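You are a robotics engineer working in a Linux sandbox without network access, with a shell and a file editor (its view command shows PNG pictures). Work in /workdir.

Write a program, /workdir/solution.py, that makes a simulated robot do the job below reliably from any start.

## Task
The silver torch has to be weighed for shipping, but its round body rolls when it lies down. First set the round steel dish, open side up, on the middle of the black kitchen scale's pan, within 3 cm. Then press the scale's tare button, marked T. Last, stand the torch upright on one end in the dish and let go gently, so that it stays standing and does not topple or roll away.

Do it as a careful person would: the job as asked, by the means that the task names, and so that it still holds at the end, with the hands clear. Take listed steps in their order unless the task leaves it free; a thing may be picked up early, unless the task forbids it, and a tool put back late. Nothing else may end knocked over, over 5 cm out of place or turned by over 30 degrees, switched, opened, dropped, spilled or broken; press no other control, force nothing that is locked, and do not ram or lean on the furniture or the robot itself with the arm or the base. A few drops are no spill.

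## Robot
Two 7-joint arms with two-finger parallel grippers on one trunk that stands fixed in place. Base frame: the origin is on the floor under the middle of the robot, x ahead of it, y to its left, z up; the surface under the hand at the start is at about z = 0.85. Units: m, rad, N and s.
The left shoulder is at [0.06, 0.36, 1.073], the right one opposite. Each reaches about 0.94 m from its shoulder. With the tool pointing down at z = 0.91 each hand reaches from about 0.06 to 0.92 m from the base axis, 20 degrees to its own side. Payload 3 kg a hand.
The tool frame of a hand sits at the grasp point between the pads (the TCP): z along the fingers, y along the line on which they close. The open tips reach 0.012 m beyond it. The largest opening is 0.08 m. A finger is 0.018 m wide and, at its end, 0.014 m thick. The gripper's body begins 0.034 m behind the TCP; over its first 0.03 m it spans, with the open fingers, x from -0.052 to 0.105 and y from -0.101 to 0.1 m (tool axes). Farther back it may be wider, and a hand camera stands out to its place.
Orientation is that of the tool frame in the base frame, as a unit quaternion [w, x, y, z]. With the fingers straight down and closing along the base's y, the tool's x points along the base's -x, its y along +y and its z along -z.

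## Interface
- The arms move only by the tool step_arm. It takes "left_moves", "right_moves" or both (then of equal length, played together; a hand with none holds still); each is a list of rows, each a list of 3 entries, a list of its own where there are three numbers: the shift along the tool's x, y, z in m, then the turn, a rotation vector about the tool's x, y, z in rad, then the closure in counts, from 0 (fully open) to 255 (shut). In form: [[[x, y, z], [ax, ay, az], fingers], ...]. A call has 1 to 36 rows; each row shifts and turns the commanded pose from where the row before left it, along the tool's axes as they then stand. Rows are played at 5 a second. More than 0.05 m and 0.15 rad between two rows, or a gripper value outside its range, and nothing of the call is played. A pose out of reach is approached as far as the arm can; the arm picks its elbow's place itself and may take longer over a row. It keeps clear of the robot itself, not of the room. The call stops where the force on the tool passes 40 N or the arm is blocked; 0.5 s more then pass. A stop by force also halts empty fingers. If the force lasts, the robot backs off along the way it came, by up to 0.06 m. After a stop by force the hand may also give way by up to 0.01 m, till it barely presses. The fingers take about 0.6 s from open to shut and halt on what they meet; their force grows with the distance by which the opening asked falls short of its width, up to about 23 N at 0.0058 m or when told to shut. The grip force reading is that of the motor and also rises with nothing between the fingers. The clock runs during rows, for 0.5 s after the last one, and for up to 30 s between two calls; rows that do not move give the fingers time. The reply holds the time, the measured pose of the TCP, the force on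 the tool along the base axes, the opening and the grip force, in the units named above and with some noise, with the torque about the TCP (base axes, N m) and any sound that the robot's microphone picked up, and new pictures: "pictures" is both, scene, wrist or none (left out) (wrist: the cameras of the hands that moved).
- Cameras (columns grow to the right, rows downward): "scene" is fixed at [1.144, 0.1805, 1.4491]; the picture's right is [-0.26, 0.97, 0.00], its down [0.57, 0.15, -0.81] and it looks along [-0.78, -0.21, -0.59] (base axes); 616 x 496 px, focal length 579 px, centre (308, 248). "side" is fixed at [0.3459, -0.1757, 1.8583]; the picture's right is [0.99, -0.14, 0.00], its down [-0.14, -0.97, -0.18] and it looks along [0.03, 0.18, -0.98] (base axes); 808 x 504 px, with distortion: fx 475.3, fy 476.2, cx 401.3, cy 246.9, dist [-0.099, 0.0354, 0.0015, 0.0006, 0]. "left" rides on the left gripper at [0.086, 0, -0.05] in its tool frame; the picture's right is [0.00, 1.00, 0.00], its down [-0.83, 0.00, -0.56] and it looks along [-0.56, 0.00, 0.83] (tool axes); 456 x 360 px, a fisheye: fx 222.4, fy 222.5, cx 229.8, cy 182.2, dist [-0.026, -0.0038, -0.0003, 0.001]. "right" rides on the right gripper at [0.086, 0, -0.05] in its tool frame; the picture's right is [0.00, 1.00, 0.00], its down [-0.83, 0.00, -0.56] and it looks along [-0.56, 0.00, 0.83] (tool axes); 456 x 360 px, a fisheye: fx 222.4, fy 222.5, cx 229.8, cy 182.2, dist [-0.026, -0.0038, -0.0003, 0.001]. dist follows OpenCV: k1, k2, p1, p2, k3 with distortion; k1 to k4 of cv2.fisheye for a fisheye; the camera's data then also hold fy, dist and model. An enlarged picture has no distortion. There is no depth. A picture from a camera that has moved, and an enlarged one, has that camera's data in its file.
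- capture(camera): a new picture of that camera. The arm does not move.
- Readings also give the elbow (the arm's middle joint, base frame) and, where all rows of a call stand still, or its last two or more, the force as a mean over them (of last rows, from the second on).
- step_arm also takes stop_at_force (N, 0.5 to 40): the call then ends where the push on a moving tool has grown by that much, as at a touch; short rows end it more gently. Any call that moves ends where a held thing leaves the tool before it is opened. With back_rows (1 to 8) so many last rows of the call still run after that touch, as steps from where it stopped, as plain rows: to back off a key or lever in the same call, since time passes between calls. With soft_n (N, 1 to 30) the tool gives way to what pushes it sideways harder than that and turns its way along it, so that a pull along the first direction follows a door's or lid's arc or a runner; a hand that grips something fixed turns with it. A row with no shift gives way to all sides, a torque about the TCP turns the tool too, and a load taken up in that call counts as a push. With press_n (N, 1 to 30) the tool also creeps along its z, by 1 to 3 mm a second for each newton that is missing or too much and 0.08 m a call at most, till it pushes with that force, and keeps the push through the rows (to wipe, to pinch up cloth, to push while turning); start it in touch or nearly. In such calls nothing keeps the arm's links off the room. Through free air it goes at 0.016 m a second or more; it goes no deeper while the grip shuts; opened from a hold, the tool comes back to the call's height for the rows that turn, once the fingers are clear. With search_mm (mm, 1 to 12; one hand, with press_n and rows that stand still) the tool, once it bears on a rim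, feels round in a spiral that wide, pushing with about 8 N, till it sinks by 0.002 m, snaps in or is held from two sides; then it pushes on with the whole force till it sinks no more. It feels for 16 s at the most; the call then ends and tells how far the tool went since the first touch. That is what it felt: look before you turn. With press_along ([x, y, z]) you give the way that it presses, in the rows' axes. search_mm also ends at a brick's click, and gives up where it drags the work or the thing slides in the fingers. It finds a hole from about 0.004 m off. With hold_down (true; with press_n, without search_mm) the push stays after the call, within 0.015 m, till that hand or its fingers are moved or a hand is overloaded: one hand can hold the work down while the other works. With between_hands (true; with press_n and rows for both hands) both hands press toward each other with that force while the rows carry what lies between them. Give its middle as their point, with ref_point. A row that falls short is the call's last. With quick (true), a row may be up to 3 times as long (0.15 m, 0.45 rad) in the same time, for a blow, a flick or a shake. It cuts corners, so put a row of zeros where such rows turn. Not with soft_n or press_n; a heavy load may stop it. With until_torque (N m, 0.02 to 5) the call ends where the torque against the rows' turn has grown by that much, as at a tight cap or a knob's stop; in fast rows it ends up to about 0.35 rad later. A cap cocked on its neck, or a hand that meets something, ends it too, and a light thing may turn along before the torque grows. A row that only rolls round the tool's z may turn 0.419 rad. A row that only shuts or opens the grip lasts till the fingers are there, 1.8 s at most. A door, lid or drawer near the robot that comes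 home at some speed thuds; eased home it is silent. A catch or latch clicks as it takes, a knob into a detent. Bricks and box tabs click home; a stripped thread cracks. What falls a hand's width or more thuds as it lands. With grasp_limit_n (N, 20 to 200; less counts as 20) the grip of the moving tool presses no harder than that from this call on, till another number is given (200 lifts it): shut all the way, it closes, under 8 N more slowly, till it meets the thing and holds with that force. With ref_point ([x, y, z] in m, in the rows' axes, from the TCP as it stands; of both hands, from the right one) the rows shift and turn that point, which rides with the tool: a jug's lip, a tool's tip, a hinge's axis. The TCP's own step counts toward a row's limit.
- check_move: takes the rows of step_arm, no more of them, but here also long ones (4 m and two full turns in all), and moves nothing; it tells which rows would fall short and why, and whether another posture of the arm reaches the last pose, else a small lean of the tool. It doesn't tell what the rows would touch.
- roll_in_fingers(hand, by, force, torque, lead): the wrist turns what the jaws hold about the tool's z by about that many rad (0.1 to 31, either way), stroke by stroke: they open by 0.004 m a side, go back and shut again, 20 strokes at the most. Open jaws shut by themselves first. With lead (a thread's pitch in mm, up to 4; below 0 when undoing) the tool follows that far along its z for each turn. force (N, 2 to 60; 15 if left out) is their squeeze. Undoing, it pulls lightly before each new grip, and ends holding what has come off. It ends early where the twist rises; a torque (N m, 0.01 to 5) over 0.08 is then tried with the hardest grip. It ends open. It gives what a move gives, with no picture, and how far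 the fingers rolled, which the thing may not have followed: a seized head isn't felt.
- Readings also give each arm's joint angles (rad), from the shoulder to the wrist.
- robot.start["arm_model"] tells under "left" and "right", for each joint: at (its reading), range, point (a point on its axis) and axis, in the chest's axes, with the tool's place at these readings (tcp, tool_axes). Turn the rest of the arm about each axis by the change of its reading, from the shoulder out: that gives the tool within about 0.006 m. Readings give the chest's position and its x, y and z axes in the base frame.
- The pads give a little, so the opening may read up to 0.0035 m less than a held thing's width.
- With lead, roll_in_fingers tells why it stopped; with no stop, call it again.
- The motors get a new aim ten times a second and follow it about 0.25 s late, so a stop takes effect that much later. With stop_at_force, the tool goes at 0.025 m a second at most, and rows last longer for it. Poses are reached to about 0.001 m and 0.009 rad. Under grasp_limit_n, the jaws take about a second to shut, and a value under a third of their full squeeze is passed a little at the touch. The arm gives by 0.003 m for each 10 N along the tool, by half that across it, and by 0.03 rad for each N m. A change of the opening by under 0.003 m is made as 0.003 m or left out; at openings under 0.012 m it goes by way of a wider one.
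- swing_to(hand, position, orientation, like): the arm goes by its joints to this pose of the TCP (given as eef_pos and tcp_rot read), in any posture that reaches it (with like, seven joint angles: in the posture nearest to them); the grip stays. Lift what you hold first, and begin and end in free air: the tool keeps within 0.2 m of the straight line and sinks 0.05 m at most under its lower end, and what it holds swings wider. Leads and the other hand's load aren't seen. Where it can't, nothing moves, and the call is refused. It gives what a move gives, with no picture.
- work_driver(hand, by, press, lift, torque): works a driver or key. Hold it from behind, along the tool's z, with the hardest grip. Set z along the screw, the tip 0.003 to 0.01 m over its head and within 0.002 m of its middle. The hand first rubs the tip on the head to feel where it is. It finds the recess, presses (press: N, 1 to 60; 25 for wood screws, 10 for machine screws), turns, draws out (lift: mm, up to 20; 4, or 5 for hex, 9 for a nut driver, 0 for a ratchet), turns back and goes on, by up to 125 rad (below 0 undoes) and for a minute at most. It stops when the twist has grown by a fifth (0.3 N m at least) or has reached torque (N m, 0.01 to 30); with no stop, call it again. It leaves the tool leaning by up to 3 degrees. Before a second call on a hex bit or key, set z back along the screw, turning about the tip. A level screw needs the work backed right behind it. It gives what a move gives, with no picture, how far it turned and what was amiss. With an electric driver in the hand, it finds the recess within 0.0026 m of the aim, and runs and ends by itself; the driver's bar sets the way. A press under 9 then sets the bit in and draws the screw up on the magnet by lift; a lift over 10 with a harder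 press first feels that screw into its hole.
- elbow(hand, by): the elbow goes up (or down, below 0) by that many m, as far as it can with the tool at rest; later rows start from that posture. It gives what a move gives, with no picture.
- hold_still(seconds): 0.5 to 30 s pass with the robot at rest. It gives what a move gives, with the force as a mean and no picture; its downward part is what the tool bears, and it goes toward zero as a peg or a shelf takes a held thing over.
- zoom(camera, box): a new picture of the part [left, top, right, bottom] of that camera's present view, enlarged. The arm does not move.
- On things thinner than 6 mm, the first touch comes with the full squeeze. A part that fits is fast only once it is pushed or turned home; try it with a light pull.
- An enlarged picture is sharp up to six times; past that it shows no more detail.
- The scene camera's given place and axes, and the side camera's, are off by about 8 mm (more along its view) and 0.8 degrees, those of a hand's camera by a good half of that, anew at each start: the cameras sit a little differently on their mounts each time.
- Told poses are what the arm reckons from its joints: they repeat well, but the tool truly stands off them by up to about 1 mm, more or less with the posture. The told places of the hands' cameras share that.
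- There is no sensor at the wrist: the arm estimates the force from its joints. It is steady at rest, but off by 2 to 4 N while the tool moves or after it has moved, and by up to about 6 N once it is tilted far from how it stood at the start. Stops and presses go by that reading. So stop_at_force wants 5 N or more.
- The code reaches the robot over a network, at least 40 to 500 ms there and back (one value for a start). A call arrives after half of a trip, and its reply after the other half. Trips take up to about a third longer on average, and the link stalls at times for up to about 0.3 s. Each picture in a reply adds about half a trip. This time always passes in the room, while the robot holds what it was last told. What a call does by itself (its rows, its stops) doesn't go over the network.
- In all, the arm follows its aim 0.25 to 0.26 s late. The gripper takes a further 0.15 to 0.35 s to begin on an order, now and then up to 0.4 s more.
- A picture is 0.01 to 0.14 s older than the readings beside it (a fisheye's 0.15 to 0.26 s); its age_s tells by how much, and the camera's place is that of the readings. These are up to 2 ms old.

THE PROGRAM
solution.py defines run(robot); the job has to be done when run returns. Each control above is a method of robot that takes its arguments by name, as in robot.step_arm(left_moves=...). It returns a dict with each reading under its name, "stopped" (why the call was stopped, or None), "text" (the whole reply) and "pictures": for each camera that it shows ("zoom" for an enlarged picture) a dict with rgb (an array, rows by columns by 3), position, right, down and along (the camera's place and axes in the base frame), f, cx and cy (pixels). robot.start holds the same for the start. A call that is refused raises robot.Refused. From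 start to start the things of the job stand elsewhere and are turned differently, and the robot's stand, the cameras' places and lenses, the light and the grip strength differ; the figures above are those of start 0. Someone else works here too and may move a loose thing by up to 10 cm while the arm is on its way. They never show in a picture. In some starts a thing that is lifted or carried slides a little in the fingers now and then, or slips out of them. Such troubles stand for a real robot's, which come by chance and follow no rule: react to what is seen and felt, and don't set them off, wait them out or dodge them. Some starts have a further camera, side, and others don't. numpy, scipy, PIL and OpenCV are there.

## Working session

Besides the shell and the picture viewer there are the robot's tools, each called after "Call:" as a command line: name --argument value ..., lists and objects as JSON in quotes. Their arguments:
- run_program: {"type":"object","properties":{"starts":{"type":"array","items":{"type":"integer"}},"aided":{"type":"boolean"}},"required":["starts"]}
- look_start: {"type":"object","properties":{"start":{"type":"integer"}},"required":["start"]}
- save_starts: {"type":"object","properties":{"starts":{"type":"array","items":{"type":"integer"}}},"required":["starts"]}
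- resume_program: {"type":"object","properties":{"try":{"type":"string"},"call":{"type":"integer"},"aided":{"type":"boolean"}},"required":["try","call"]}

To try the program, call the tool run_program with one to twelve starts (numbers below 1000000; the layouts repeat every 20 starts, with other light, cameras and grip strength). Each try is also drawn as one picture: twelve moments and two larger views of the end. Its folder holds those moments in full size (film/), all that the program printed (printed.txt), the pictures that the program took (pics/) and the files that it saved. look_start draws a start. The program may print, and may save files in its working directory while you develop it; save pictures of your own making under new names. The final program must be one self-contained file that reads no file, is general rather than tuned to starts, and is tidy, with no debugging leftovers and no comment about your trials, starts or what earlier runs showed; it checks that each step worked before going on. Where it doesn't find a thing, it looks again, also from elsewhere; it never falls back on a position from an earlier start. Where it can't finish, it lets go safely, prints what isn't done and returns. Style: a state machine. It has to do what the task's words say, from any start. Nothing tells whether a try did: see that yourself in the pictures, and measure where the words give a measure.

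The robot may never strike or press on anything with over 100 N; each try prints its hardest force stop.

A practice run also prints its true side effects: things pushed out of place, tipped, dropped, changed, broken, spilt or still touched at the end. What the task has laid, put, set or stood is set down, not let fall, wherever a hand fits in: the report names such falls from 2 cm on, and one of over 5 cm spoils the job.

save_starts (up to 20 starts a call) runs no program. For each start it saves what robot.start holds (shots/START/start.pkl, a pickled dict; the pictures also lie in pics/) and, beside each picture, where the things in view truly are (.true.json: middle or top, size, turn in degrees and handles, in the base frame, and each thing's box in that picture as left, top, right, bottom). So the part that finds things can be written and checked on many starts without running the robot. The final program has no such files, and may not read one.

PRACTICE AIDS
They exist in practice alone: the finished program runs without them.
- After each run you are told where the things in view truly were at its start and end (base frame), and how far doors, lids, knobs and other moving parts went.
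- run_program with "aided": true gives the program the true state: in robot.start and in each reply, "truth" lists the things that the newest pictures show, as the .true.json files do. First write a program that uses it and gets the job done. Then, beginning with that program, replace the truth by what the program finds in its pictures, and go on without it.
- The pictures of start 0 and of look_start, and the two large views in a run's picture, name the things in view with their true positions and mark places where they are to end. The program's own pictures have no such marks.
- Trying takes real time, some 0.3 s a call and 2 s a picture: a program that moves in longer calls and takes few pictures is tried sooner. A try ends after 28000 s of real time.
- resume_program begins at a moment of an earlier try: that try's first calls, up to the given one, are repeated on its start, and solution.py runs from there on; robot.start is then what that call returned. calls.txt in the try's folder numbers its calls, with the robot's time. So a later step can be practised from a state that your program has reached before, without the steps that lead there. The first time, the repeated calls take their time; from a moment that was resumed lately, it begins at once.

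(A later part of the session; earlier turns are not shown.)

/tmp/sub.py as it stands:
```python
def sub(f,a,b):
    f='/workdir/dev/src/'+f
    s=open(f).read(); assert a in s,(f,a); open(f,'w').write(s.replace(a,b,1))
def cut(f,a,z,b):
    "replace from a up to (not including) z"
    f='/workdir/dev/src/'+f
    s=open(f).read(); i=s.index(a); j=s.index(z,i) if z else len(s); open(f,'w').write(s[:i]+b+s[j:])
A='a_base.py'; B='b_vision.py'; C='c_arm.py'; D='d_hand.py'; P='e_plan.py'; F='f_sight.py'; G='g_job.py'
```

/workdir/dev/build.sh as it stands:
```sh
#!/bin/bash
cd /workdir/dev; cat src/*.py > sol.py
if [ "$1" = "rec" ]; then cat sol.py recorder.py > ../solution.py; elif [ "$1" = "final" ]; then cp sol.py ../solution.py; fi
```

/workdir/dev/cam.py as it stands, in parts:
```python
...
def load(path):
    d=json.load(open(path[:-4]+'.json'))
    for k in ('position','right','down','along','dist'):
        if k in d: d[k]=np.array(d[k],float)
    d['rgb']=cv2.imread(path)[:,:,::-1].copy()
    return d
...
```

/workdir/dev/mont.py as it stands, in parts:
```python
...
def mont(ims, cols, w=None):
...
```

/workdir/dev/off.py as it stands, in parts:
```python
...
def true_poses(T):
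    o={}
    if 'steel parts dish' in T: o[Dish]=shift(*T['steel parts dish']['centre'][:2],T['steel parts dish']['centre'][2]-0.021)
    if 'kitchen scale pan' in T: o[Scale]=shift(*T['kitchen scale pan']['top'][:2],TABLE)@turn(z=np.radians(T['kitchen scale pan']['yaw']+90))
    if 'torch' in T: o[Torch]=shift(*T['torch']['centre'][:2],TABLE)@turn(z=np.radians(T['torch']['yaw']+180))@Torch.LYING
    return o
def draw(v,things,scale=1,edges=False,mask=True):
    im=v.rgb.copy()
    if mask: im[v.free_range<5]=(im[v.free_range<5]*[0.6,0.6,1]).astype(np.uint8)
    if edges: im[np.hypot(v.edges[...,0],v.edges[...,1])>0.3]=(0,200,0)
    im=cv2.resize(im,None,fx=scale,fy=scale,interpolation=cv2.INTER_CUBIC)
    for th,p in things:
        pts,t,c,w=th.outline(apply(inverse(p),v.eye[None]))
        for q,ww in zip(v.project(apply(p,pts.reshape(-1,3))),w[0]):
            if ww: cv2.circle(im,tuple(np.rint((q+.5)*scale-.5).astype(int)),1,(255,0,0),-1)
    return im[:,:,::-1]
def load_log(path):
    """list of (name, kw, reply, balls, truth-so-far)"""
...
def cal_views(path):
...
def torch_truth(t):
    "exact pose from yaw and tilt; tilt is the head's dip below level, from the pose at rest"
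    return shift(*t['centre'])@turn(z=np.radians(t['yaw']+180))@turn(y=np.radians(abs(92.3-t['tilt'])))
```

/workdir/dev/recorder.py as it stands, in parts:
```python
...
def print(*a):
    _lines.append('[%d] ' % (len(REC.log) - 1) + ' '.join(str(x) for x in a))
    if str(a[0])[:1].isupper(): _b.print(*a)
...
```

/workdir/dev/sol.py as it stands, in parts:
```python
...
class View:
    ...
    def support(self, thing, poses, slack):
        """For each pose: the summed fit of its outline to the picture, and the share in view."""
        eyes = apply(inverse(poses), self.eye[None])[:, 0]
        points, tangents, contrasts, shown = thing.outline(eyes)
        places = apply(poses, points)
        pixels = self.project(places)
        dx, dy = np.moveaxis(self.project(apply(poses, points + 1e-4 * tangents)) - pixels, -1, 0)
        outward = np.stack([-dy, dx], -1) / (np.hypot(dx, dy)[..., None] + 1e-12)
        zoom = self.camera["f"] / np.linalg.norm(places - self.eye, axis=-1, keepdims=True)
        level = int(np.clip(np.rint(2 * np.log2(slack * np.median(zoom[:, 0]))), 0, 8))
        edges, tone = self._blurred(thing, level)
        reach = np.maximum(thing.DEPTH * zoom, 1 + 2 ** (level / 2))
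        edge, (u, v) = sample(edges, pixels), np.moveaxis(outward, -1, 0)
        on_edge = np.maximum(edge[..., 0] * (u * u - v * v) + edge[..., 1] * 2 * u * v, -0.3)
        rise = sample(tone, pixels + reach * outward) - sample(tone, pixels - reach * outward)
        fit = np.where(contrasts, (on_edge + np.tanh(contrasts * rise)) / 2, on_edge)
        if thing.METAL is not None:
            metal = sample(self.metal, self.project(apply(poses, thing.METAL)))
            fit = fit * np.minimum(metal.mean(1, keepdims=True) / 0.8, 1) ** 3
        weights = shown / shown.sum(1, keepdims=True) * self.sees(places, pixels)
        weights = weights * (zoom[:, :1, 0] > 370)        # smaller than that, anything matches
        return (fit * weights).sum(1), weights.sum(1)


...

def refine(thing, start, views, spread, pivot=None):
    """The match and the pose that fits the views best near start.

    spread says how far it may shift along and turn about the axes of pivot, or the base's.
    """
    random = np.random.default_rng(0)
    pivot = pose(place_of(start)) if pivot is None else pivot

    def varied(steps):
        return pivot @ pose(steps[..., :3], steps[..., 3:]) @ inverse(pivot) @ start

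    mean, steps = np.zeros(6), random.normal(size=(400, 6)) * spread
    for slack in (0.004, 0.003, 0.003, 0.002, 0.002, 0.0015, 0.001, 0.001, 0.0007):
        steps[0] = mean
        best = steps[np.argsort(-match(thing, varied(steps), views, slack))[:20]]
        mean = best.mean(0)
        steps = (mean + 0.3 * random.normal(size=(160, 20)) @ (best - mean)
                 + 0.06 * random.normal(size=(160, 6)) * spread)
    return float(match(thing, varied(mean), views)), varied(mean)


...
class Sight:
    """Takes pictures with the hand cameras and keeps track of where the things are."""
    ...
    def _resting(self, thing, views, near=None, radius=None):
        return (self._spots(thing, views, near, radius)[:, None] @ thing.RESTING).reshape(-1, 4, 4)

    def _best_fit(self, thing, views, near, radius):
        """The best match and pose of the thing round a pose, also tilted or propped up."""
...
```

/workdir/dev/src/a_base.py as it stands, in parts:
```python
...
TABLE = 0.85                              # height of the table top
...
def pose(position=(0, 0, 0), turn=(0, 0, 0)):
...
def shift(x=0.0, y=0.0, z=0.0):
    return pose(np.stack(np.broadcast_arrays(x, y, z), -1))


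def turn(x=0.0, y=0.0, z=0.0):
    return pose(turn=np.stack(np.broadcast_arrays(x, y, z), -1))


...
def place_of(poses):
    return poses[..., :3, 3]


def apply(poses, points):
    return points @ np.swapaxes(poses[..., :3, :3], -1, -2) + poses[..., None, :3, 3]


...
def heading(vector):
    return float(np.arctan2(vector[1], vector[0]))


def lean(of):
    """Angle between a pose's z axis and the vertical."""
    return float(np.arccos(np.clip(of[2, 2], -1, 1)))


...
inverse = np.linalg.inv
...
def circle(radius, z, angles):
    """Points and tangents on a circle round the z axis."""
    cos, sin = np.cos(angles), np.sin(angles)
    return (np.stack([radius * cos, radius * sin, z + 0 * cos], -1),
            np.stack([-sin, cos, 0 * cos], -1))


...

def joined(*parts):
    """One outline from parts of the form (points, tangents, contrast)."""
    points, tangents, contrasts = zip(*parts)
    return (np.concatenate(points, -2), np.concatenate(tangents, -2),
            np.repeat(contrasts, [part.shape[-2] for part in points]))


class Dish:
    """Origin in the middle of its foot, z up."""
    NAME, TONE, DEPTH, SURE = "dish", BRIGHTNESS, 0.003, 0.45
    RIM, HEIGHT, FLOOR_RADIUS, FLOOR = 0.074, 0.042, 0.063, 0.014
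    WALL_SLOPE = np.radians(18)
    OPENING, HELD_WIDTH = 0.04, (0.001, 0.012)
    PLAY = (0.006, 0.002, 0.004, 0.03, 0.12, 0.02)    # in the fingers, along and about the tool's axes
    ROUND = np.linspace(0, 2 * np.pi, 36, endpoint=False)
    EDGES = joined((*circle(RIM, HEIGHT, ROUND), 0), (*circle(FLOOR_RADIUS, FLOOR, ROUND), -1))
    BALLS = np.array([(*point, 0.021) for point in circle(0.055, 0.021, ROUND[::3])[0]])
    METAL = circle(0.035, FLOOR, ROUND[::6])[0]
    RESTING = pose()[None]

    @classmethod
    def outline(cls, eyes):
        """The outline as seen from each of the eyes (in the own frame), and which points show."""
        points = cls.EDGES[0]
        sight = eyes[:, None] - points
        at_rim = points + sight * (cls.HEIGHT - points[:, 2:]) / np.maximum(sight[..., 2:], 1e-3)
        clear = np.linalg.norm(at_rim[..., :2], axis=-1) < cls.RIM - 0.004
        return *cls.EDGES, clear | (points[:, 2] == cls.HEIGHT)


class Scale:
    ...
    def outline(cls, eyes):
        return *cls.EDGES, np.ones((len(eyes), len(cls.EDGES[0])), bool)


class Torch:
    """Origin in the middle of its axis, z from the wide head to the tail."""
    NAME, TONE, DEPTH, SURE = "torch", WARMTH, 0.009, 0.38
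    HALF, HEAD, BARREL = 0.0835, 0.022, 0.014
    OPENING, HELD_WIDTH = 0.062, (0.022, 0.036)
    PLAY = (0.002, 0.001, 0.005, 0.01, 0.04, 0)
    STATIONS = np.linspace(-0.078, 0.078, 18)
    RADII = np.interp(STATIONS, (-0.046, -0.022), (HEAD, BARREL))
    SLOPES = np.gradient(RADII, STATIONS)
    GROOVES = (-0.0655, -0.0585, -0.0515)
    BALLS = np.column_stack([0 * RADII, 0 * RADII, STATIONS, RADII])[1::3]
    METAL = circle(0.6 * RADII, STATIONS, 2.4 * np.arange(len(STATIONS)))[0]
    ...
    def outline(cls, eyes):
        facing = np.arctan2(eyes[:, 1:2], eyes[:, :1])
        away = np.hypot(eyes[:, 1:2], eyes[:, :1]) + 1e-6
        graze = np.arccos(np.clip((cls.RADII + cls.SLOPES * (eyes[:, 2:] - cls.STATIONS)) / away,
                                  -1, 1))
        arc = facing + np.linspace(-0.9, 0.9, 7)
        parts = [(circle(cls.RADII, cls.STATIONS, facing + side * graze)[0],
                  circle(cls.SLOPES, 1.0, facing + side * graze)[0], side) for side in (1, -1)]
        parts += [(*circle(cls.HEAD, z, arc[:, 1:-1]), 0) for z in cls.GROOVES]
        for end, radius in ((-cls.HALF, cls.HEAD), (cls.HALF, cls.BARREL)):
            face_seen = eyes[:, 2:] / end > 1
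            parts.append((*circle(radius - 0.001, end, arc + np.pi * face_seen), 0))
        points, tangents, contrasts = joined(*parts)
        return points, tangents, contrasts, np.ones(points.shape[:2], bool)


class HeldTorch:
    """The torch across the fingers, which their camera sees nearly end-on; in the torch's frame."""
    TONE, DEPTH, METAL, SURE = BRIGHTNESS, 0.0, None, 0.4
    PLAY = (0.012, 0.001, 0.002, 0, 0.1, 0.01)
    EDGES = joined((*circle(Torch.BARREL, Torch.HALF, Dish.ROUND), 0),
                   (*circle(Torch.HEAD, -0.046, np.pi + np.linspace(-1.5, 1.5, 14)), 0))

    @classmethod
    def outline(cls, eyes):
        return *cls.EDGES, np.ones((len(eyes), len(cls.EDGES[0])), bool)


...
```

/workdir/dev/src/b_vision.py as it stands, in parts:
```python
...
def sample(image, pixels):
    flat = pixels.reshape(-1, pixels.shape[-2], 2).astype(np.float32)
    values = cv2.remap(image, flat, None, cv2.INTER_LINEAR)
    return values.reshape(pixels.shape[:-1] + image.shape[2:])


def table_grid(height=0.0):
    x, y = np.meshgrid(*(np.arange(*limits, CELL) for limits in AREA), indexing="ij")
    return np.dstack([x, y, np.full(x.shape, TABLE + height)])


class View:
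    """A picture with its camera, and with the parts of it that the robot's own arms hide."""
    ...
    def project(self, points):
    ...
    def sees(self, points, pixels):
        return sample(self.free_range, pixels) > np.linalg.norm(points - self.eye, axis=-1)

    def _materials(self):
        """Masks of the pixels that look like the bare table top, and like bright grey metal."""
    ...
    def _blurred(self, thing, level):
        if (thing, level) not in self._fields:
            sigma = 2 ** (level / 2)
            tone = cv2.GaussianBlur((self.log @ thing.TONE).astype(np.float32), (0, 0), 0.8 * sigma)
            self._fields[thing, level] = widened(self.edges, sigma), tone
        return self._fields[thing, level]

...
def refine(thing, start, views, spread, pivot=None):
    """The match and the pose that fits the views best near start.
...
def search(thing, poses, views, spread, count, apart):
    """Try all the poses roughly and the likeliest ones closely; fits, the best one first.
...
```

```bash
cd /workdir; for s in 43 46; do echo == $s; grep -v "^\[[0-9]*\] -- \|fit scale\|fit dish" runs/009_start$s/detail.txt | sed 's/np.float64//g' | cut -c1-170 | head -42; done
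```

```text
== 43
[9] fit torch 0.51 [ 0.445 -0.112  0.869] 1.61
[10] glyphs 2
[10] plan [(48.9), (49.0)] [ 0.1 -0.3  0.2  2.2  0.4  1.4 -0.4] [0.039 0.053 0.031] [(0.54, 0.1, 0.94, 3), (0.68, 0.13, 0.94, 9), (0.68, 0.13, 0.89, 9)]
[17] Setback in take: stopped in row 9 (left hand): the force on the tool changed by as much as was asked; the commanded pose now lies on the row's line, as far along as 
[27] fit torch 0.52 [ 0.445 -0.111  0.869] 1.61
[28] glyphs 2
[28] plan [(56.0), (48.1)] [0.5 0.1 0.2 1.8 0.3 1.2 0.1] [0.065 0.009 0.031] [(0.56, 0.16, 0.94, -77), (0.68, 0.13, 0.94, -86), (0.68, 0.13, 0.89, -86)]
[38] held 0.84 0.48 [-0.0038  0.0527  0.0518] [ 0.04 -0.02  0.06]
[40] held 0.84 0.83 [-0.0027  0.0522  0.0516] [-0.    0.02 -0.02]
[42] held 0.87 0.86 [-0.0053  0.0525  0.0525] [ 0. -0.  0.]
[42] touch 0.0002 0.004
[57] fit torch 0.54 [ 0.44  -0.111  0.869] 1.61
[58] glyphs 4
[58] plan [(18.1), (16.1)] [ 0.6  0.4  0.1  1.4 -0.   1.4  0.2] [-0.104 -0.056  0.033] []
[65] press 0.8809 True
[79] fit torch 0.5 [ 0.445 -0.11   0.869] 1.61
[80] fit torch 0.63 [ 0.445 -0.108  0.865] 1.65
[81] glyphs 2
[81] plan [(53.6), (51.5)] [ 0.5 -0.1 -0.   1.9  0.1  1.5 -2.6] [-0.001  0.     0.015] [(0.42, -0.0, 0.95, -39), (0.42, -0.0, 1.04, -39), (0.67, 0.13, 1.02, -39)]
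[85] fit torch 0.58 [ 0.448 -0.11   0.869] 1.61
[91] held 0.86 0.35 [-0.0177  0.0011  0.0018] [ 0.   -0.01  0.  ]
[93] held 0.88 0.87 [-0.0169  0.0012  0.0049] [ 0.    0.03 -0.  ]
[95] held 0.92 0.92 [-0.0173  0.0008  0.0023] [-0.    0.01  0.  ]
[95] touch -0.0005 0.001
[110] fit torch 0.32 [0.653 0.17  0.901] 1.61
[111] fit torch 0.36 [0.374 0.504 0.869] 1.61
[112] fit torch 0.33 [0.67  0.382 0.869] 1.61
[113] fit torch 0.28 [ 0.539 -0.528  0.869] 1.61
[114] fit torch 0.27 [0.609 0.379 0.869] 1.61
[114] Setback in survey: the torch was not found
[121] fit torch 0.32 [0.67  0.122 0.901] 1.61
[122] fit torch 0.29 [0.616 0.38  0.869] 1.61
[123] fit torch 0.23 [0.589 0.611 0.869] 1.61
[124] fit torch 0.32 [0.491 0.501 0.869] 1.61
[125] fit torch 0.35 [ 0.934 -0.373  0.869] 1.61
[125] Setback in survey: the torch was not found
[136] fit torch 0.38 [0.678 0.12  0.966] 0.0
[137] fit torch 0.29 [ 0.62  -0.305  0.869] 1.61
[138] fit torch 0.29 [ 0.625 -0.303  0.869] 1.61
[139] fit torch 0.31 [0.595 0.376 0.934] 0.0
[140] fit torch 0.21 [ 0.716 -0.091  0.869] 1.61
[140] Setback in survey: the torch was not found
== 46
[8] fit torch 0.71 [ 0.478 -0.302  0.867] 1.67
[9] glyphs 2
[9] plan [(49.4), (49.4)] [ 0.9 -0.2  0.1  2.2 -0.2  0.9 -0.8] [-0.061 -0.026  0.031] [(0.58, 0.19, 0.95, -11), (0.72, 0.13, 0.95, -23), (0.72, 0.13, 0.89, -23)]
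[19] held 0.56 0.42 [ 0.0041 -0.05    0.0484] [-0.01  0.01  0.03]
[21] held 0.66 0.55 [ 0.0027 -0.0553  0.0527] [ 0.   -0.02  0.05]
[23] held 0.75 0.62 [ 0.0053 -0.0541  0.0502] [-0.02 -0.01 -0.06]
[25] held 0.73 0.74 [ 0.0056 -0.0555  0.0523] [0.01 0.01 0.03]
[25] touch 0.0024 0.025
[36] fit torch 0.62 [ 0.475 -0.3    0.869] 1.61
[37] glyphs 4
[37] plan [(15.9), (16.5)] [ 0.3  0.2  0.2  1.6 -0.   1.4 -1.8] [-0.104 -0.056  0.033] []
[44] press 0.8817 True
[54] fit torch 0.61 [ 0.475 -0.3    0.869] 1.61
[55] glyphs 2
[55] plan [(848.2), (94.1)] [-0.4 -0.3  0.4  2.2  0.2  1.4 -2.5] [-0.001  0.     0.015] [(0.45, 0.17, 0.99, -3), (0.45, 0.17, 1.08, -3), (0.72, 0.13, 1.02, -3)]
[59] fit torch 0.6 [ 0.481 -0.303  0.869] 1.61
[65] held 0.86 0.48 [-0.0171 -0.0004  0.0036] [-0.    0.03  0.  ]
[67] held 0.87 0.57 [-0.0165  0.0014  0.0065] [-0.    0.01 -0.  ]
[69] held 0.85 0.54 [-0.0173  0.      0.0036] [ 0.   -0.03 -0.  ]
[69] touch -0.0022 0.017
[80] fit torch 0.29 [0.697 0.17  0.901] 1.61
[81] fit torch 0.31 [ 0.667 -0.285  0.869] 1.61
[82] fit torch 0.32 [0.419 0.503 0.869] 1.61
[83] fit torch 0.31 [ 0.667 -0.291  0.869] 1.61
[84] fit torch 0.24 [0.642 0.631 0.869] 1.61
[84] Setback in survey: the torch was not found
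[91] fit torch 0.33 [0.696 0.156 0.901] 1.61
[92] fit torch 0.28 [0.711 0.383 0.869] 1.61
[93] fit torch 0.27 [0.635 0.62  0.869] 1.61
[94] fit torch 0.32 [0.533 0.501 0.869] 1.61
[95] fit torch 0.22 [ 0.743 -0.439  0.869] 1.61
[95] Setback in survey: the torch was not found
[105] Setback in survey: the dish was not found
[112] fit torch 0.24 [0.693 0.154 0.901] 1.61
[113] fit torch 0.46 [0.538 0.506 0.858] 1.92
[114] fit torch 0.25 [0.67  0.377 0.869] 1.61
[115] fit torch 0.37 [0.61  0.15  0.887] 1.61
[116] fit torch 0.14 [0.502 0.376 0.869] 1.61
[117] glyphs 4
[117] plan [(132.1), (755.8)] [-1.3 -1.1  1.   2.5  0.8  0.9  0.7] [-0.001  0.     0.016] [(0.43, 0.18, 0.98, -70), (0.43, 0.18, 1.07, -70), (0.72, 0.13, 1.02, -70)]
[121] fit torch 0.26 [0.503 0.407 0.869] 1.61
[121] Setback in approach: the torch was not found
```

```bash
cd /workdir; cat > /tmp/a.py <<'E'
import sys; sys.path.insert(0,'/workdir/dev')
from off import *
ims=[]
for r,ids in (('40',(143,154)),('42',(124,137)),('43',(110,136)),('46',(80,113))):
    V=cal_views('/workdir/runs/009_start'+r)
    for i,k,v,T in V:
        if i in ids:
            ims.append(draw(v,[(Torch,shift(*T['torch']['centre']))],1,mask=True))
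cv2.imwrite('/tmp/x.png',mont(ims,4,400))
for r,ids in (('42',range(54,63)),('43',range(11,20))):
    log=load_log('/workdir/runs/009_start'+r)
    for i in ids:
        n,kw,d,b,T=log[i]; print(i,n,d.get('time_s'),d.get('left_eef_pos'),d.get('left_width'),d.get('left_ft_force'),T['torch']['centre'],T['torch']['yaw'],T['steel parts dish']['centre'])
E
python /tmp/a.py
```

```text
54 swing_to 96.1 [0.4002, 0.2495, 1.1699] 0.0798 [-0.6, -0.3, -1.6] [0.461, -0.023, 0.872] 176.0 [0.729, 0.13, 0.889]
55 swing_to 100.3 [0.4994, -0.0291, 1.1503] 0.0798 [0.5, 1.8, -2.5] [0.461, -0.023, 0.872] 176.0 [0.729, 0.13, 0.889]
56 step_arm 101.9 [0.4983, -0.0284, 0.9712] 0.0798 [1.6, 1.7, -1.0] [0.461, -0.023, 0.872] 176.0 [0.729, 0.13, 0.889]
57 capture None None None None [0.461, -0.023, 0.872] 176.0 [0.729, 0.13, 0.889]
58 step_arm 103.9 [0.4985, -0.028, 0.9708] 0.0618 [1.2, 1.2, -1.4] [0.461, -0.023, 0.872] 176.0 [0.729, 0.13, 0.889]
59 step_arm 104.9 [0.4832, -0.0279, 0.9144] 0.0618 [0.9, 1.2, -1.8] [0.503, 0.041, 0.872] 174.0 [0.729, 0.13, 0.889]
60 step_arm 107.5 [0.4749, -0.0247, 0.8686] 0.0618 [2.3, 0.6, 0.2] [0.503, 0.039, 0.872] 174.0 [0.729, 0.13, 0.889]
61 step_arm 108.9 [0.475, -0.0246, 0.8685] 0.0 [2.3, 0.7, 0.1] [0.503, 0.039, 0.872] 174.0 [0.729, 0.13, 0.889]
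62 step_arm 110.3 [0.475, -0.0246, 0.8685] 0.0627 [2.3, 0.7, 0.2] [0.503, 0.039, 0.872] 174.0 [0.729, 0.13, 0.889]
11 swing_to 35.2 [0.4, 0.2499, 1.17] 0.0801 [0.3, 0.7, -1.0] [0.445, -0.109, 0.872] 173.0 [0.4, 0.069, 0.871]
12 swing_to 37.2 [0.4604, 0.1452, 1.1505] 0.0801 [1.1, -0.6, -0.9] [0.445, -0.109, 0.872] 173.0 [0.4, 0.069, 0.871]
13 step_arm 39.2 [0.4608, 0.1445, 0.9853] 0.0801 [0.6, -1.1, 0.3] [0.445, -0.109, 0.872] 173.0 [0.4, 0.069, 0.871]
14 capture None None None None [0.445, -0.109, 0.872] 173.0 [0.4, 0.069, 0.871]
15 step_arm 41.9 [0.4612, 0.1447, 0.9855] 0.04 [0.5, -1.6, -0.2] [0.445, -0.109, 0.872] 173.0 [0.4, 0.069, 0.871]
16 step_arm 43.2 [0.4492, 0.1324, 0.9233] 0.04 [0.0, -0.5, 0.2] [0.445, -0.109, 0.872] 173.0 [0.425, 0.131, 0.871]
17 step_arm 46.0 [0.4429, 0.1234, 0.8911] 0.0398 [3.4, 0.6, 0.6] [0.445, -0.109, 0.872] 173.0 [0.437, 0.16, 0.871]
18 step_arm 47.8 [0.4638, 0.1505, 0.9948] 0.04 [0.8, -0.1, -2.5] [0.445, -0.109, 0.872] 173.0 [0.437, 0.16, 0.871]
19 step_arm 49.9 [0.4641, 0.1518, 1.2104] 0.04 [0.7, -0.6, -1.7] [0.445, -0.109, 0.872] 173.0 [0.437, 0.16, 0.871]
```

View /tmp/x.png

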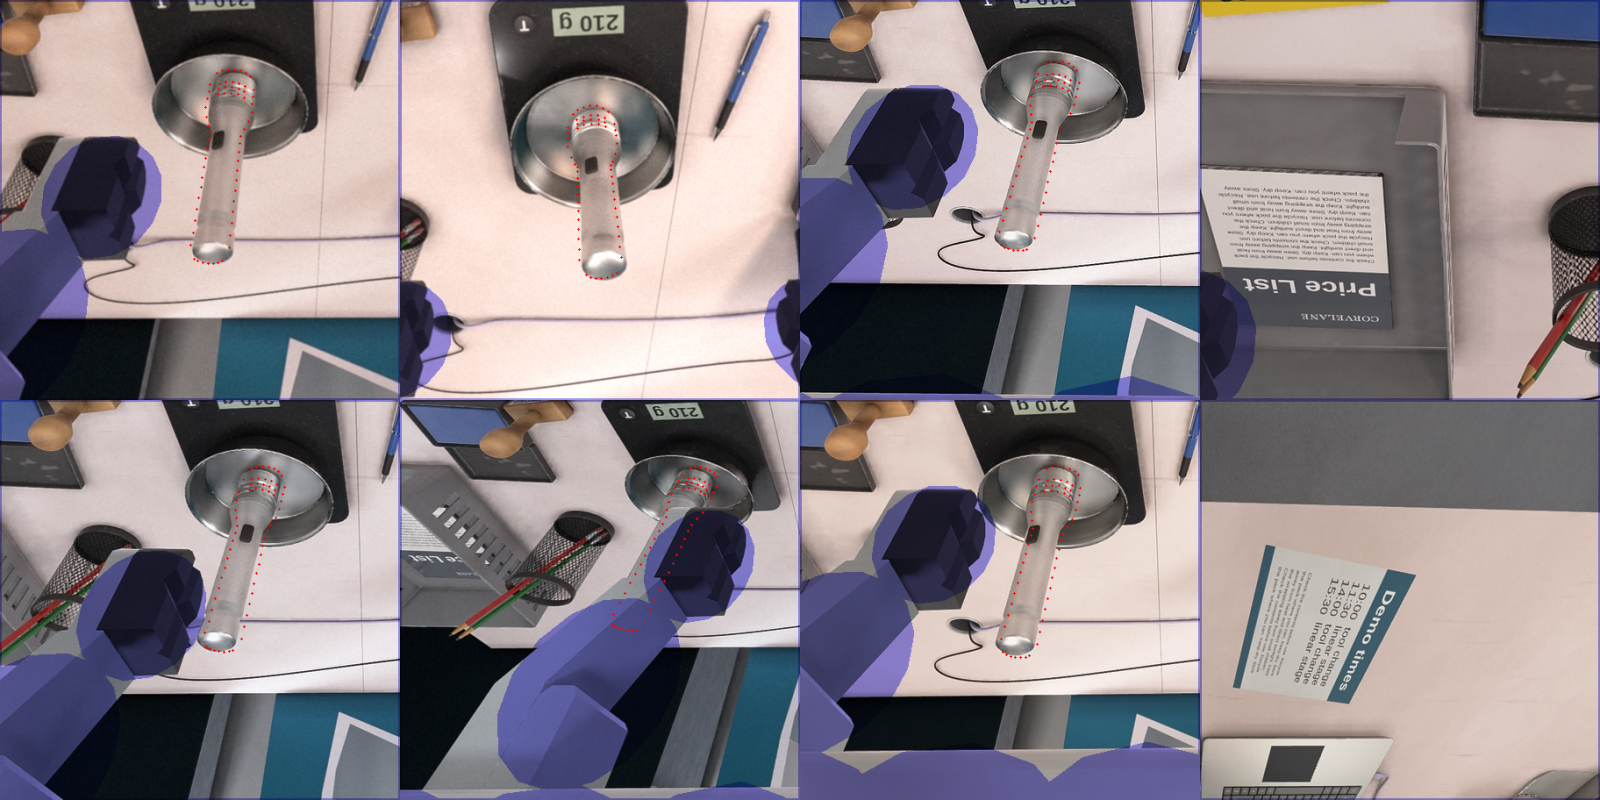

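```bash
cd /workdir; cat > /tmp/ds2.py <<'E'
import sys; sys.path.insert(0,'/workdir/dev')
from off import *
import glob,os
os.makedirs('/tmp/V',exist_ok=True)
def tpose(t):
    if t['centre'][2]>0.93 and 80<t['tilt']<105: return shift(*t['centre'])
    if t['tilt']<3: return shift(*t['centre'][:2],TABLE)@turn(z=np.radians(t['yaw']+180))@Torch.LYING
    return torch_truth(t)
for r in sorted(glob.glob('/workdir/runs/0*')):
    if not os.path.exists(r+'/log.pkl') or os.path.exists('/tmp/V/'+os.path.basename(r)+'.pkl') or r[-11:-8]<'007' and r[-10:-7]<'007': continue
    log=load_log(r); out=[]
    for i,k,v,T in cal_views(r):
        if 'torch' not in T or i==0: continue
        side=log[i][1].get('camera',k); w=[d[side+'_width'] for n,kw,d,b,_ in log[:i+1] if side+'_width' in d][-1]
        if w<0.07: continue
        tp=true_poses(T); tp[Torch]=tpose(T['torch'])
        cam=dict(v.camera); cam['png']=cv2.imencode('.png',cam.pop('rgb'))[1]
        out.append((i,k,cam,v.eye,v.axes,v.free_range.astype(np.float16),{a.NAME:b for a,b in tp.items()}))
    pickle.dump(out,open('/tmp/V/'+os.path.basename(r)+'.pkl','wb')); print(r,len(out))
E
python /tmp/ds2.py; cat >> dev/off.py <<'E'
def all_views(pat='*',keep=None):
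    import glob,os
    for f in sorted(glob.glob('/tmp/V/%s.pkl'%pat)):
        for i,k,cam,eye,axes,free,tp in pickle.load(open(f,'rb')):
            name='%s:%d'%(os.path.basename(f)[:-4],i)
            if keep and not keep(name,k,eye,tp): continue
            cam=dict(cam); cam['rgb']=cv2.imdecode(cam.pop('png'),1)
            v=View(cam,np.zeros((0,4))); v.eye,v.axes,v.free_range=eye,axes,free.astype(np.float32); v.bare,v.metal=v._materials()[:2]
            yield name,k,v,{t:tp[t.NAME] for t in (Dish,Scale,Torch) if t.NAME in tp}
def visible(v,th,p):
    P=apply(p,th.BALLS[:,:3])[None]; return v.sees(P,v.project(P)).mean()
E
cat > /tmp/a.py <<'E'
import sys; sys.path.insert(0,'/workdir/dev')
from off import *
ims=[];R=[]
for n,k,v,tp in all_views('009*',lambda n,k,e,tp:k=='zoom'):
    t=tp[Torch]
    if visible(v,Torch,t)<1: continue
    s,p=refine(Torch,t,[v],(0.003,0.003,0,0,0,0.02))
    e=apply(inverse(p),v.eye[None])[0]; p=p@turn(z=heading(e))
    a,b=np.meshgrid(np.arange(-0.035,0.035,0.0004),np.arange(-0.1,0.1,0.0004))
    rad=np.interp(b,Torch.STATIONS,Torch.RADII)
    P=apply(p,np.dstack([np.sqrt(np.maximum(rad**2-a*a,0)),a,b])); im=sample(v.rgb,v.project(P))[:,:,::-1].copy()
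    cv2.putText(im,'%.2f'%s,(2,14),0,0.5,(0,0,255)); ims.append(im)
print(len(ims))
im=mont(ims[::max(1,len(ims)//18)][:18],9)
for z in np.arange(-0.08,0.09,0.02): cv2.putText(im,'-%d'%round(z*1000) if z>=0 else '-(%d)'%round(z*1000),(0,int((z+0.1)/0.0004)+4),0,0.35,(255,0,0))
cv2.imwrite('/tmp/x.png',im)
E
python /tmp/a.py
```

```text
/workdir/runs/007_start21 6
/workdir/runs/007_start22 6
/workdir/runs/007_start25 6
/workdir/runs/007_start28 6
/workdir/runs/007_start32 6
/workdir/runs/007_start37 6
/workdir/runs/008_start41 88
/workdir/runs/008_start45 101
/workdir/runs/009_start40 74
/workdir/runs/009_start42 74
/workdir/runs/009_start43 94
/workdir/runs/009_start46 80
64
```

View /tmp/x.png

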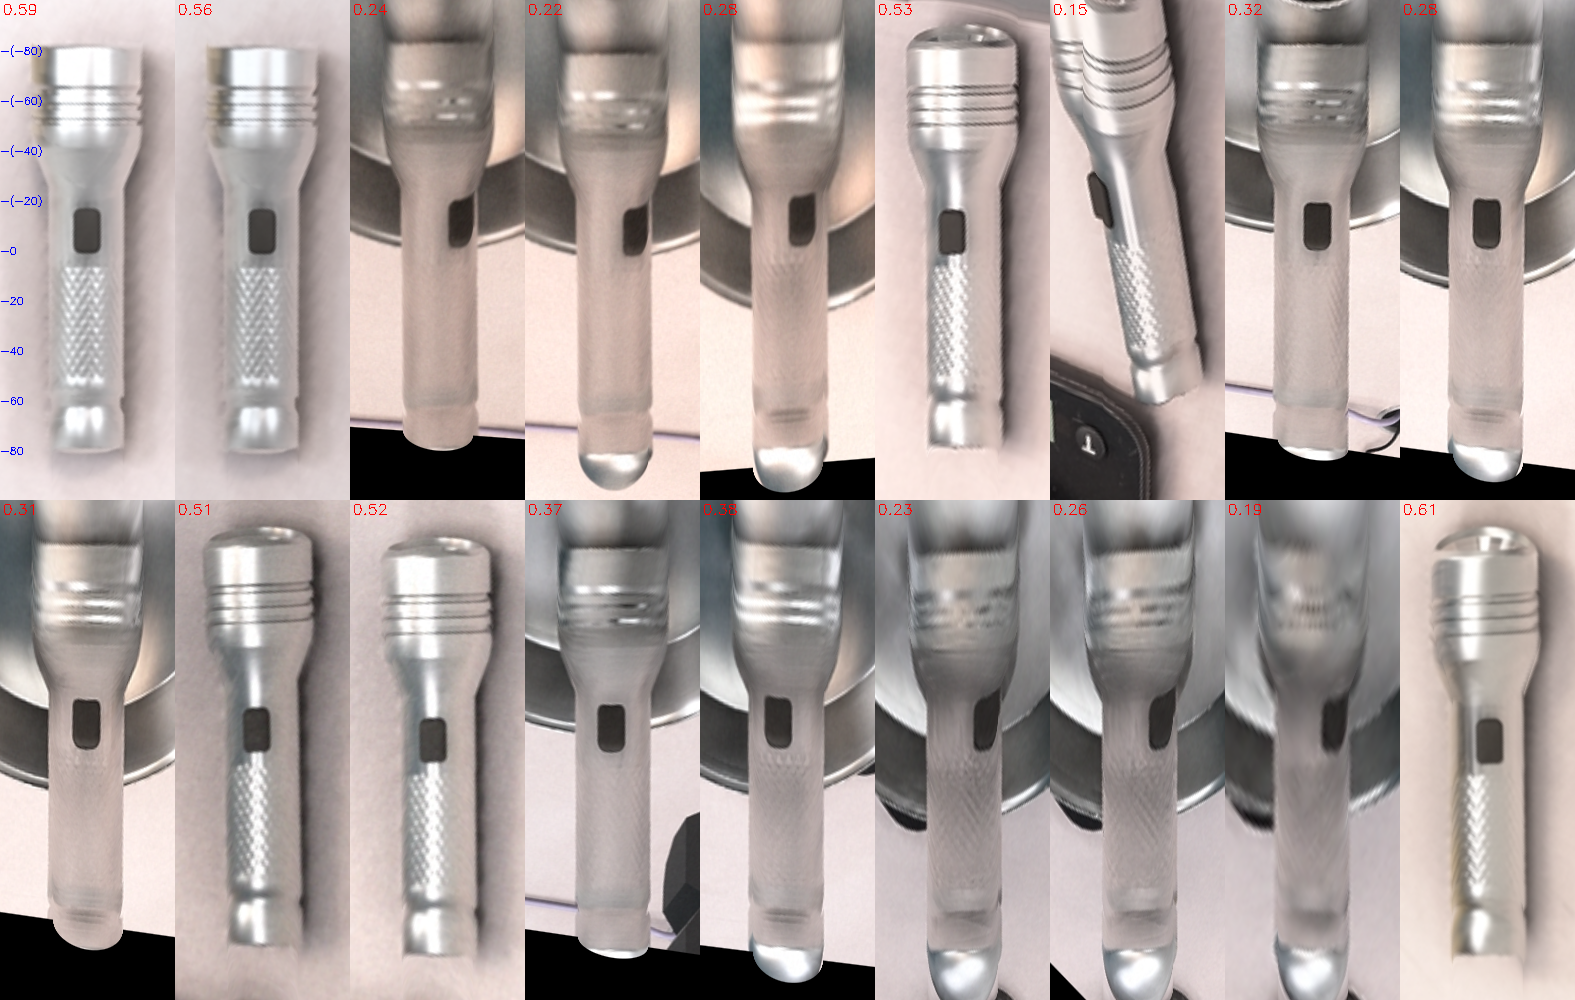

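```bash
cd /workdir; cat > /tmp/feat.py <<'E'
import sys; sys.path.insert(0,'/workdir/dev')
from off import *
def pointwise(v,poses,points,tangents,depth,slack=0.001):
    places = apply(poses, points); pixels = v.project(places)
    dx, dy = np.moveaxis(v.project(apply(poses, points + 1e-4 * tangents)) - pixels, -1, 0)
    outward = np.stack([-dy, dx], -1) / (np.hypot(dx, dy)[..., None] + 1e-12)
    zoom = v.camera["f"] / np.linalg.norm(places - v.eye, axis=-1, keepdims=True)
    level = int(np.clip(np.rint(2 * np.log2(slack * np.median(zoom[:, 0]))), 0, 8))
    edges, warm = v._blurred(Torch, level); bright=v._blurred(Dish, level)[1]
    reach = np.maximum(depth * zoom, 1 + 2 ** (level / 2))
    edge, (a, b) = sample(edges, pixels), np.moveaxis(outward, -1, 0)
    on = np.maximum(edge[..., 0] * (a * a - b * b) + edge[..., 1] * 2 * a * b, -0.3)
    r=lambda t: sample(t, pixels + reach * outward) - sample(t, pixels - reach * outward)
    line=(sample(bright, pixels + reach * outward) + sample(bright, pixels - reach * outward))/2-sample(bright,pixels)
    return on,r(warm),r(bright),line
def feats(v,p):
    eyes=apply(inverse(p),v.eye[None]); pts,tan,c,_=Torch.outline(eyes)
    on,w,b,_=[x[0] for x in pointwise(v,p[None],pts,tan,0.009)]; line=pointwise(v,p[None],pts,tan,0.0035)[3][0]
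    w=np.tanh(w*c)
    f=[on[:7].mean(),on[7:18].mean(),on[18:25].mean(),on[25:36].mean(),w[:7].mean(),w[7:18].mean(),w[18:25].mean(),w[25:36].mean(),on[36:51].mean(),np.tanh(5*line[36:51]).mean(),on[51:58].mean(),on[58:].mean()]
    return np.array(f)
if __name__=='__main__':
    S=Sight.__new__(Sight); out=[]
    for n,k,v,tp in all_views('*'):
        if len(tp)<3: continue
        t=tp[Torch]; vis=visible(v,Torch,t); near=np.linalg.norm(v.eye-place_of(t))
        if vis==1 and (k=='zoom' or near<0.25) and lean(t)>1.5:
            s,p=refine(Torch,t,[v],Sight.FLAT); out.append(('T',n,k,s,feats(v,p)))
        elif vis==0 and k=='zoom' and n>'009':
            S.places=tp; c=v.eye+v.axes[2]*0; 
            g=table_grid().reshape(1,-1,3); px=v.project(g)[0]; j=np.linalg.norm(px-228,axis=1).argmin()
            poses=S._resting(Torch,[v],pose(g[0,j]),0.08); s,p=search(Torch,poses,[v],S.FLAT,3,(0.5,0.025))[0]
            if lean(p)>1: out.append(('F',n,k,s,feats(v,p)))
    pickle.dump(out,open('/tmp/F.pkl','wb'))
    for lab in 'TF':
        X=np.array([np.r_[o[3],o[4]] for o in out if o[0]==lab]); print(lab,len(X),'score | edge Lh Lb Rh Rb | warm Lh Lb Rh Rb | groove edge, line | head end, tail end')
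        for q in (2,10,50,90,98): print(q,np.percentile(X,q,axis=0).round(2))
E
time python /tmp/feat.py
```

```text
T 41 score | edge Lh Lb Rh Rb | warm Lh Lb Rh Rb | groove edge, line | head end, tail end
2 [ 0.28  0.15  0.18  0.12  0.1  -0.16  0.08  0.07  0.25 -0.16 -0.23 -0.    0.  ]
10 [ 0.51  0.34  0.43  0.25  0.29 -0.11  0.24  0.23  0.41  0.15  0.02  0.2   0.01]
50 [0.56 0.59 0.65 0.54 0.68 0.6  0.73 0.88 0.91 0.47 0.38 0.47 0.45]
90 [0.69 0.79 0.92 0.78 0.84 0.81 0.9  0.95 0.97 0.71 0.76 0.77 0.83]
98 [0.73 0.83 0.96 0.84 0.89 0.9  0.91 0.97 0.98 0.76 0.8  0.85 0.89]
F 119 score | edge Lh Lb Rh Rb | warm Lh Lb Rh Rb | groove edge, line | head end, tail end
2 [ 0.07 -0.16 -0.09 -0.12 -0.05 -0.29 -0.54 -0.19 -0.95 -0.   -0.41 -0.02 -0.05]
10 [ 0.11 -0.09 -0.03 -0.09  0.   -0.03 -0.03 -0.13 -0.05  0.   -0.23  0.   -0.01]
50 [0.27 0.   0.03 0.03 0.1  0.22 0.2  0.32 0.43 0.19 0.   0.23 0.06]
90 [0.32 0.36 0.71 0.52 0.67 0.9  0.92 0.95 0.97 0.49 0.19 0.77 0.76]
98 [0.38 0.69 0.84 0.79 0.91 0.97 0.99 0.97 0.98 0.58 0.33 0.99 0.86]
real	1m2.771s
user	1m1.828s
sys	0m2.238s
```

```bash
cd /workdir/dev; cp -r src /tmp/src_old; PYTHONPATH=/tmp python - <<'E'
from sub import *
cut(A,'def joined(','class Dish','''def joined(*parts):
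    """An outline from parts of the form (points, tangents, contrast)."""
    points, tangents, contrasts = zip(*parts)
    members = np.repeat(np.eye(len(parts)), [part.shape[-2] for part in points], axis=0)
    return np.concatenate(points, -2), np.concatenate(tangents, -2), members @ contrasts, members


''')
cut(A,'''        facing = np.arctan2(eyes[:, 1:2]''','class HeldTorch','''        facing = np.arctan2(eyes[:, 1:2], eyes[:, :1])
        away = np.hypot(eyes[:, 1:2], eyes[:, :1]) + 1e-6
        graze = np.arccos(np.clip((cls.RADII + cls.SLOPES * (eyes[:, 2:] - cls.STATIONS)) / away,
                                  -1, 1))
        parts = []
        for side in (1, -1):
            points = circle(cls.RADII, cls.STATIONS, facing + side * graze)[0]
            tangents = circle(cls.SLOPES, 1.0, facing + side * graze)[0]
            parts += [(points[:, span], tangents[:, span], side) for span in np.s_[:7, 7:]]
        arc = facing + np.linspace(-0.9, 0.9, 7)
        parts.append((*circle(cls.HEAD, np.repeat(cls.GROOVES, 5), np.tile(arc[:, 1:-1], 3)), 0))
        for end, radius in ((-cls.HALF, cls.HEAD), (cls.HALF, cls.BARREL)):
            face_seen = eyes[:, 2:] / end > 1
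            parts.append((*circle(radius - 0.001, end, arc + np.pi * face_seen), 0))
        return *joined(*parts), True


''')
s=open('/workdir/dev/src/a_base.py').read().replace("np.ones((len(eyes), len(cls.EDGES[0])), bool)","True").replace("0.0835, 0.022","0.082, 0.022"); open('/workdir/dev/src/a_base.py','w').write(s)
sub(B,"points, tangents, contrasts, shown =","points, tangents, contrasts, members, shown =")
sub(B,"fit = np.where(contrasts, (on_edge + np.tanh(contrasts * rise)) / 2, on_edge)","fit = np.where(contrasts, MIX(on_edge, np.tanh(contrasts * rise)), on_edge)")
cut(B,"        weights = shown / shown.sum","def refine",'''        weights = shown * self.sees(places, pixels) * (zoom[:, :1, 0] > 370)
        sizes = np.maximum(np.broadcast_to(shown, fit.shape) @ members, 1)
        return (fit * weights) @ members / sizes, weights @ members / sizes


MIX = lambda e, c: (e + c) / 2
EPS = 0.1


def match(thing, poses, views, slack=0.001):
    """How well the outline fits the views: about 1 at best, and low if any part of it is missing."""
    fit, share = np.sum([view.support(thing, poses.reshape(-1, 4, 4), slack) for view in views], 0)
    parts = np.maximum(fit / np.maximum(share, 0.75), 0)
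    return (np.exp(np.log(parts + EPS).mean(1)) - EPS).reshape(poses.shape[:-2])


''')
E
./build.sh; sed -i 's/pts,t,c,w=th.outline(apply(inverse(p),v.eye\[None\]))/pts,t,c,_,w=th.outline(apply(inverse(p),v.eye[None])); w=np.broadcast_to(w,(1,len(c)))/' off.py
cat > /tmp/ev.py <<'E'
import sys; sys.path.insert(0,'/workdir/dev')
from off import *
import sol
sol.print=lambda *a:None
VAR={'add':(lambda e,c:(e+c)/2,0.1),'mul':(lambda e,c:e*(0.7+0.3*c),0.1),'mix':(lambda e,c:e*(0.6+0.2*c)+0.2*c,0.1),'edge':(lambda e,c:e,0.1)}
S=Sight.__new__(Sight); out={k:[] for k in sys.argv[1:]}; cnt=0
for n,k,v,tp in all_views('*'):
    if len(tp)<3: continue
    t=tp[Torch]; vis=visible(v,Torch,t); near=np.linalg.norm(v.eye-place_of(t)); S.places=tp
    if vis==1 and (k=='zoom' or near<0.25) and (lean(t)>1.5 or lean(t)<.01):
        lab='stand' if lean(t)<.01 else 'hover' if k!='zoom' else 'zoom'; at=t
    elif vis==0 and k=='zoom' and n>'009':
        cnt+=1
        if cnt%2: continue
        g=table_grid().reshape(1,-1,3); px=v.project(g)[0]; at=pose(g[0,np.linalg.norm(px-228,axis=1).argmin()]); lab='false'
    else: continue
    for var in out:
        sol.MIX,sol.EPS=VAR[var]
        s,p=S._best_fit(Torch,[v],at,0.06); e=inverse(t)@p
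        out[var].append((lab,n,s,*np.abs(place_of(e)),lean(e)))
for var,o in out.items():
    print(var)
    for lab in ('hover','zoom','stand','false'):
        X=np.array([x[2:] for x in o if x[0]==lab])
        print('  ',lab,len(X),'score',np.percentile(X[:,0],[0,10,50,90,100]).round(2),*(() if lab=='false' else ('err med',(np.median(X[:,1:],0)*1000).round(),'p90',(np.percentile(X[:,1:],90,axis=0)*1000).round(),'bad',[x[1][4:] for x in o if x[0]==lab and (x[-1]>0.3 or max(x[3:6])>0.02)][:8])))
E
(python /tmp/ev.py add mul > /tmp/o1 2>&1 &  python /tmp/ev.py mix edge > /tmp/o2 2>&1; wait); cat /tmp/o1 /tmp/o2
```

```text
add
   hover 15 score [0.48 0.53 0.57 0.69 0.72] err med [0. 0. 2. 4.] p90 [ 0.  2.  4. 16.] bad []
   zoom 26 score [0.11 0.43 0.57 0.67 0.74] err med [0. 2. 3. 3.] p90 [ 0.  4.  5. 17.] bad ['start41:8']
   stand 42 score [0.19 0.21 0.25 0.31 0.37] err med [  10.   13.   63. 1611.] p90 [  34.   29.   63. 1611.] bad ['start40:142', 'start40:143', 'start40:144', 'start40:145', 'start40:152', 'start40:153', 'start40:154', 'start40:157']
   false 69 score [0.03 0.05 0.19 0.27 0.35]
mul
   hover 15 score [0.43 0.43 0.5  0.59 0.61] err med [0. 0. 2. 3.] p90 [ 0.  2.  4. 20.] bad []
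   zoom 26 score [0.3  0.42 0.54 0.65 0.72] err med [0. 2. 3. 4.] p90 [ 4.  4.  6. 65.] bad ['start41:8']
   stand 42 score [0.25 0.28 0.4  0.51 0.54] err med [3. 3. 0. 0.] p90 [10.  4.  9. 77.] bad ['start40:142']
   false 69 score [0.03 0.05 0.16 0.2  0.25]
mix
   hover 15 score [0.45 0.48 0.52 0.63 0.65] err med [0. 0. 2. 4.] p90 [ 0.  2.  4. 19.] bad []
   zoom 26 score [0.32 0.43 0.56 0.65 0.73] err med [0. 2. 3. 4.] p90 [ 3.  4.  6. 65.] bad ['start41:8']
   stand 42 score [0.17 0.18 0.31 0.42 0.45] err med [ 4.  4.  2. 20.] p90 [  16.   10.   63. 1611.] bad ['start40:142', 'start40:152', 'start40:153', 'start42:134', 'start42:135', 'start42:147', 'start42:148', 'start42:152']
   false 69 score [0.02 0.03 0.17 0.2  0.3 ]
edge
   hover 15 score [0.44 0.46 0.54 0.6  0.62] err med [0. 0. 2. 3.] p90 [ 0.  2.  4. 20.] bad []
   zoom 26 score [0.33 0.48 0.6  0.73 0.77] err med [0. 2. 3. 7.] p90 [ 7.  4.  6. 86.] bad ['start41:8']
   stand 42 score [0.37 0.41 0.61 0.72 0.77] err med [ 6.  3.  7. 49.] p90 [ 11.   5.  11. 111.] bad []
   false 69 score [0.06 0.07 0.18 0.28 0.34]
```

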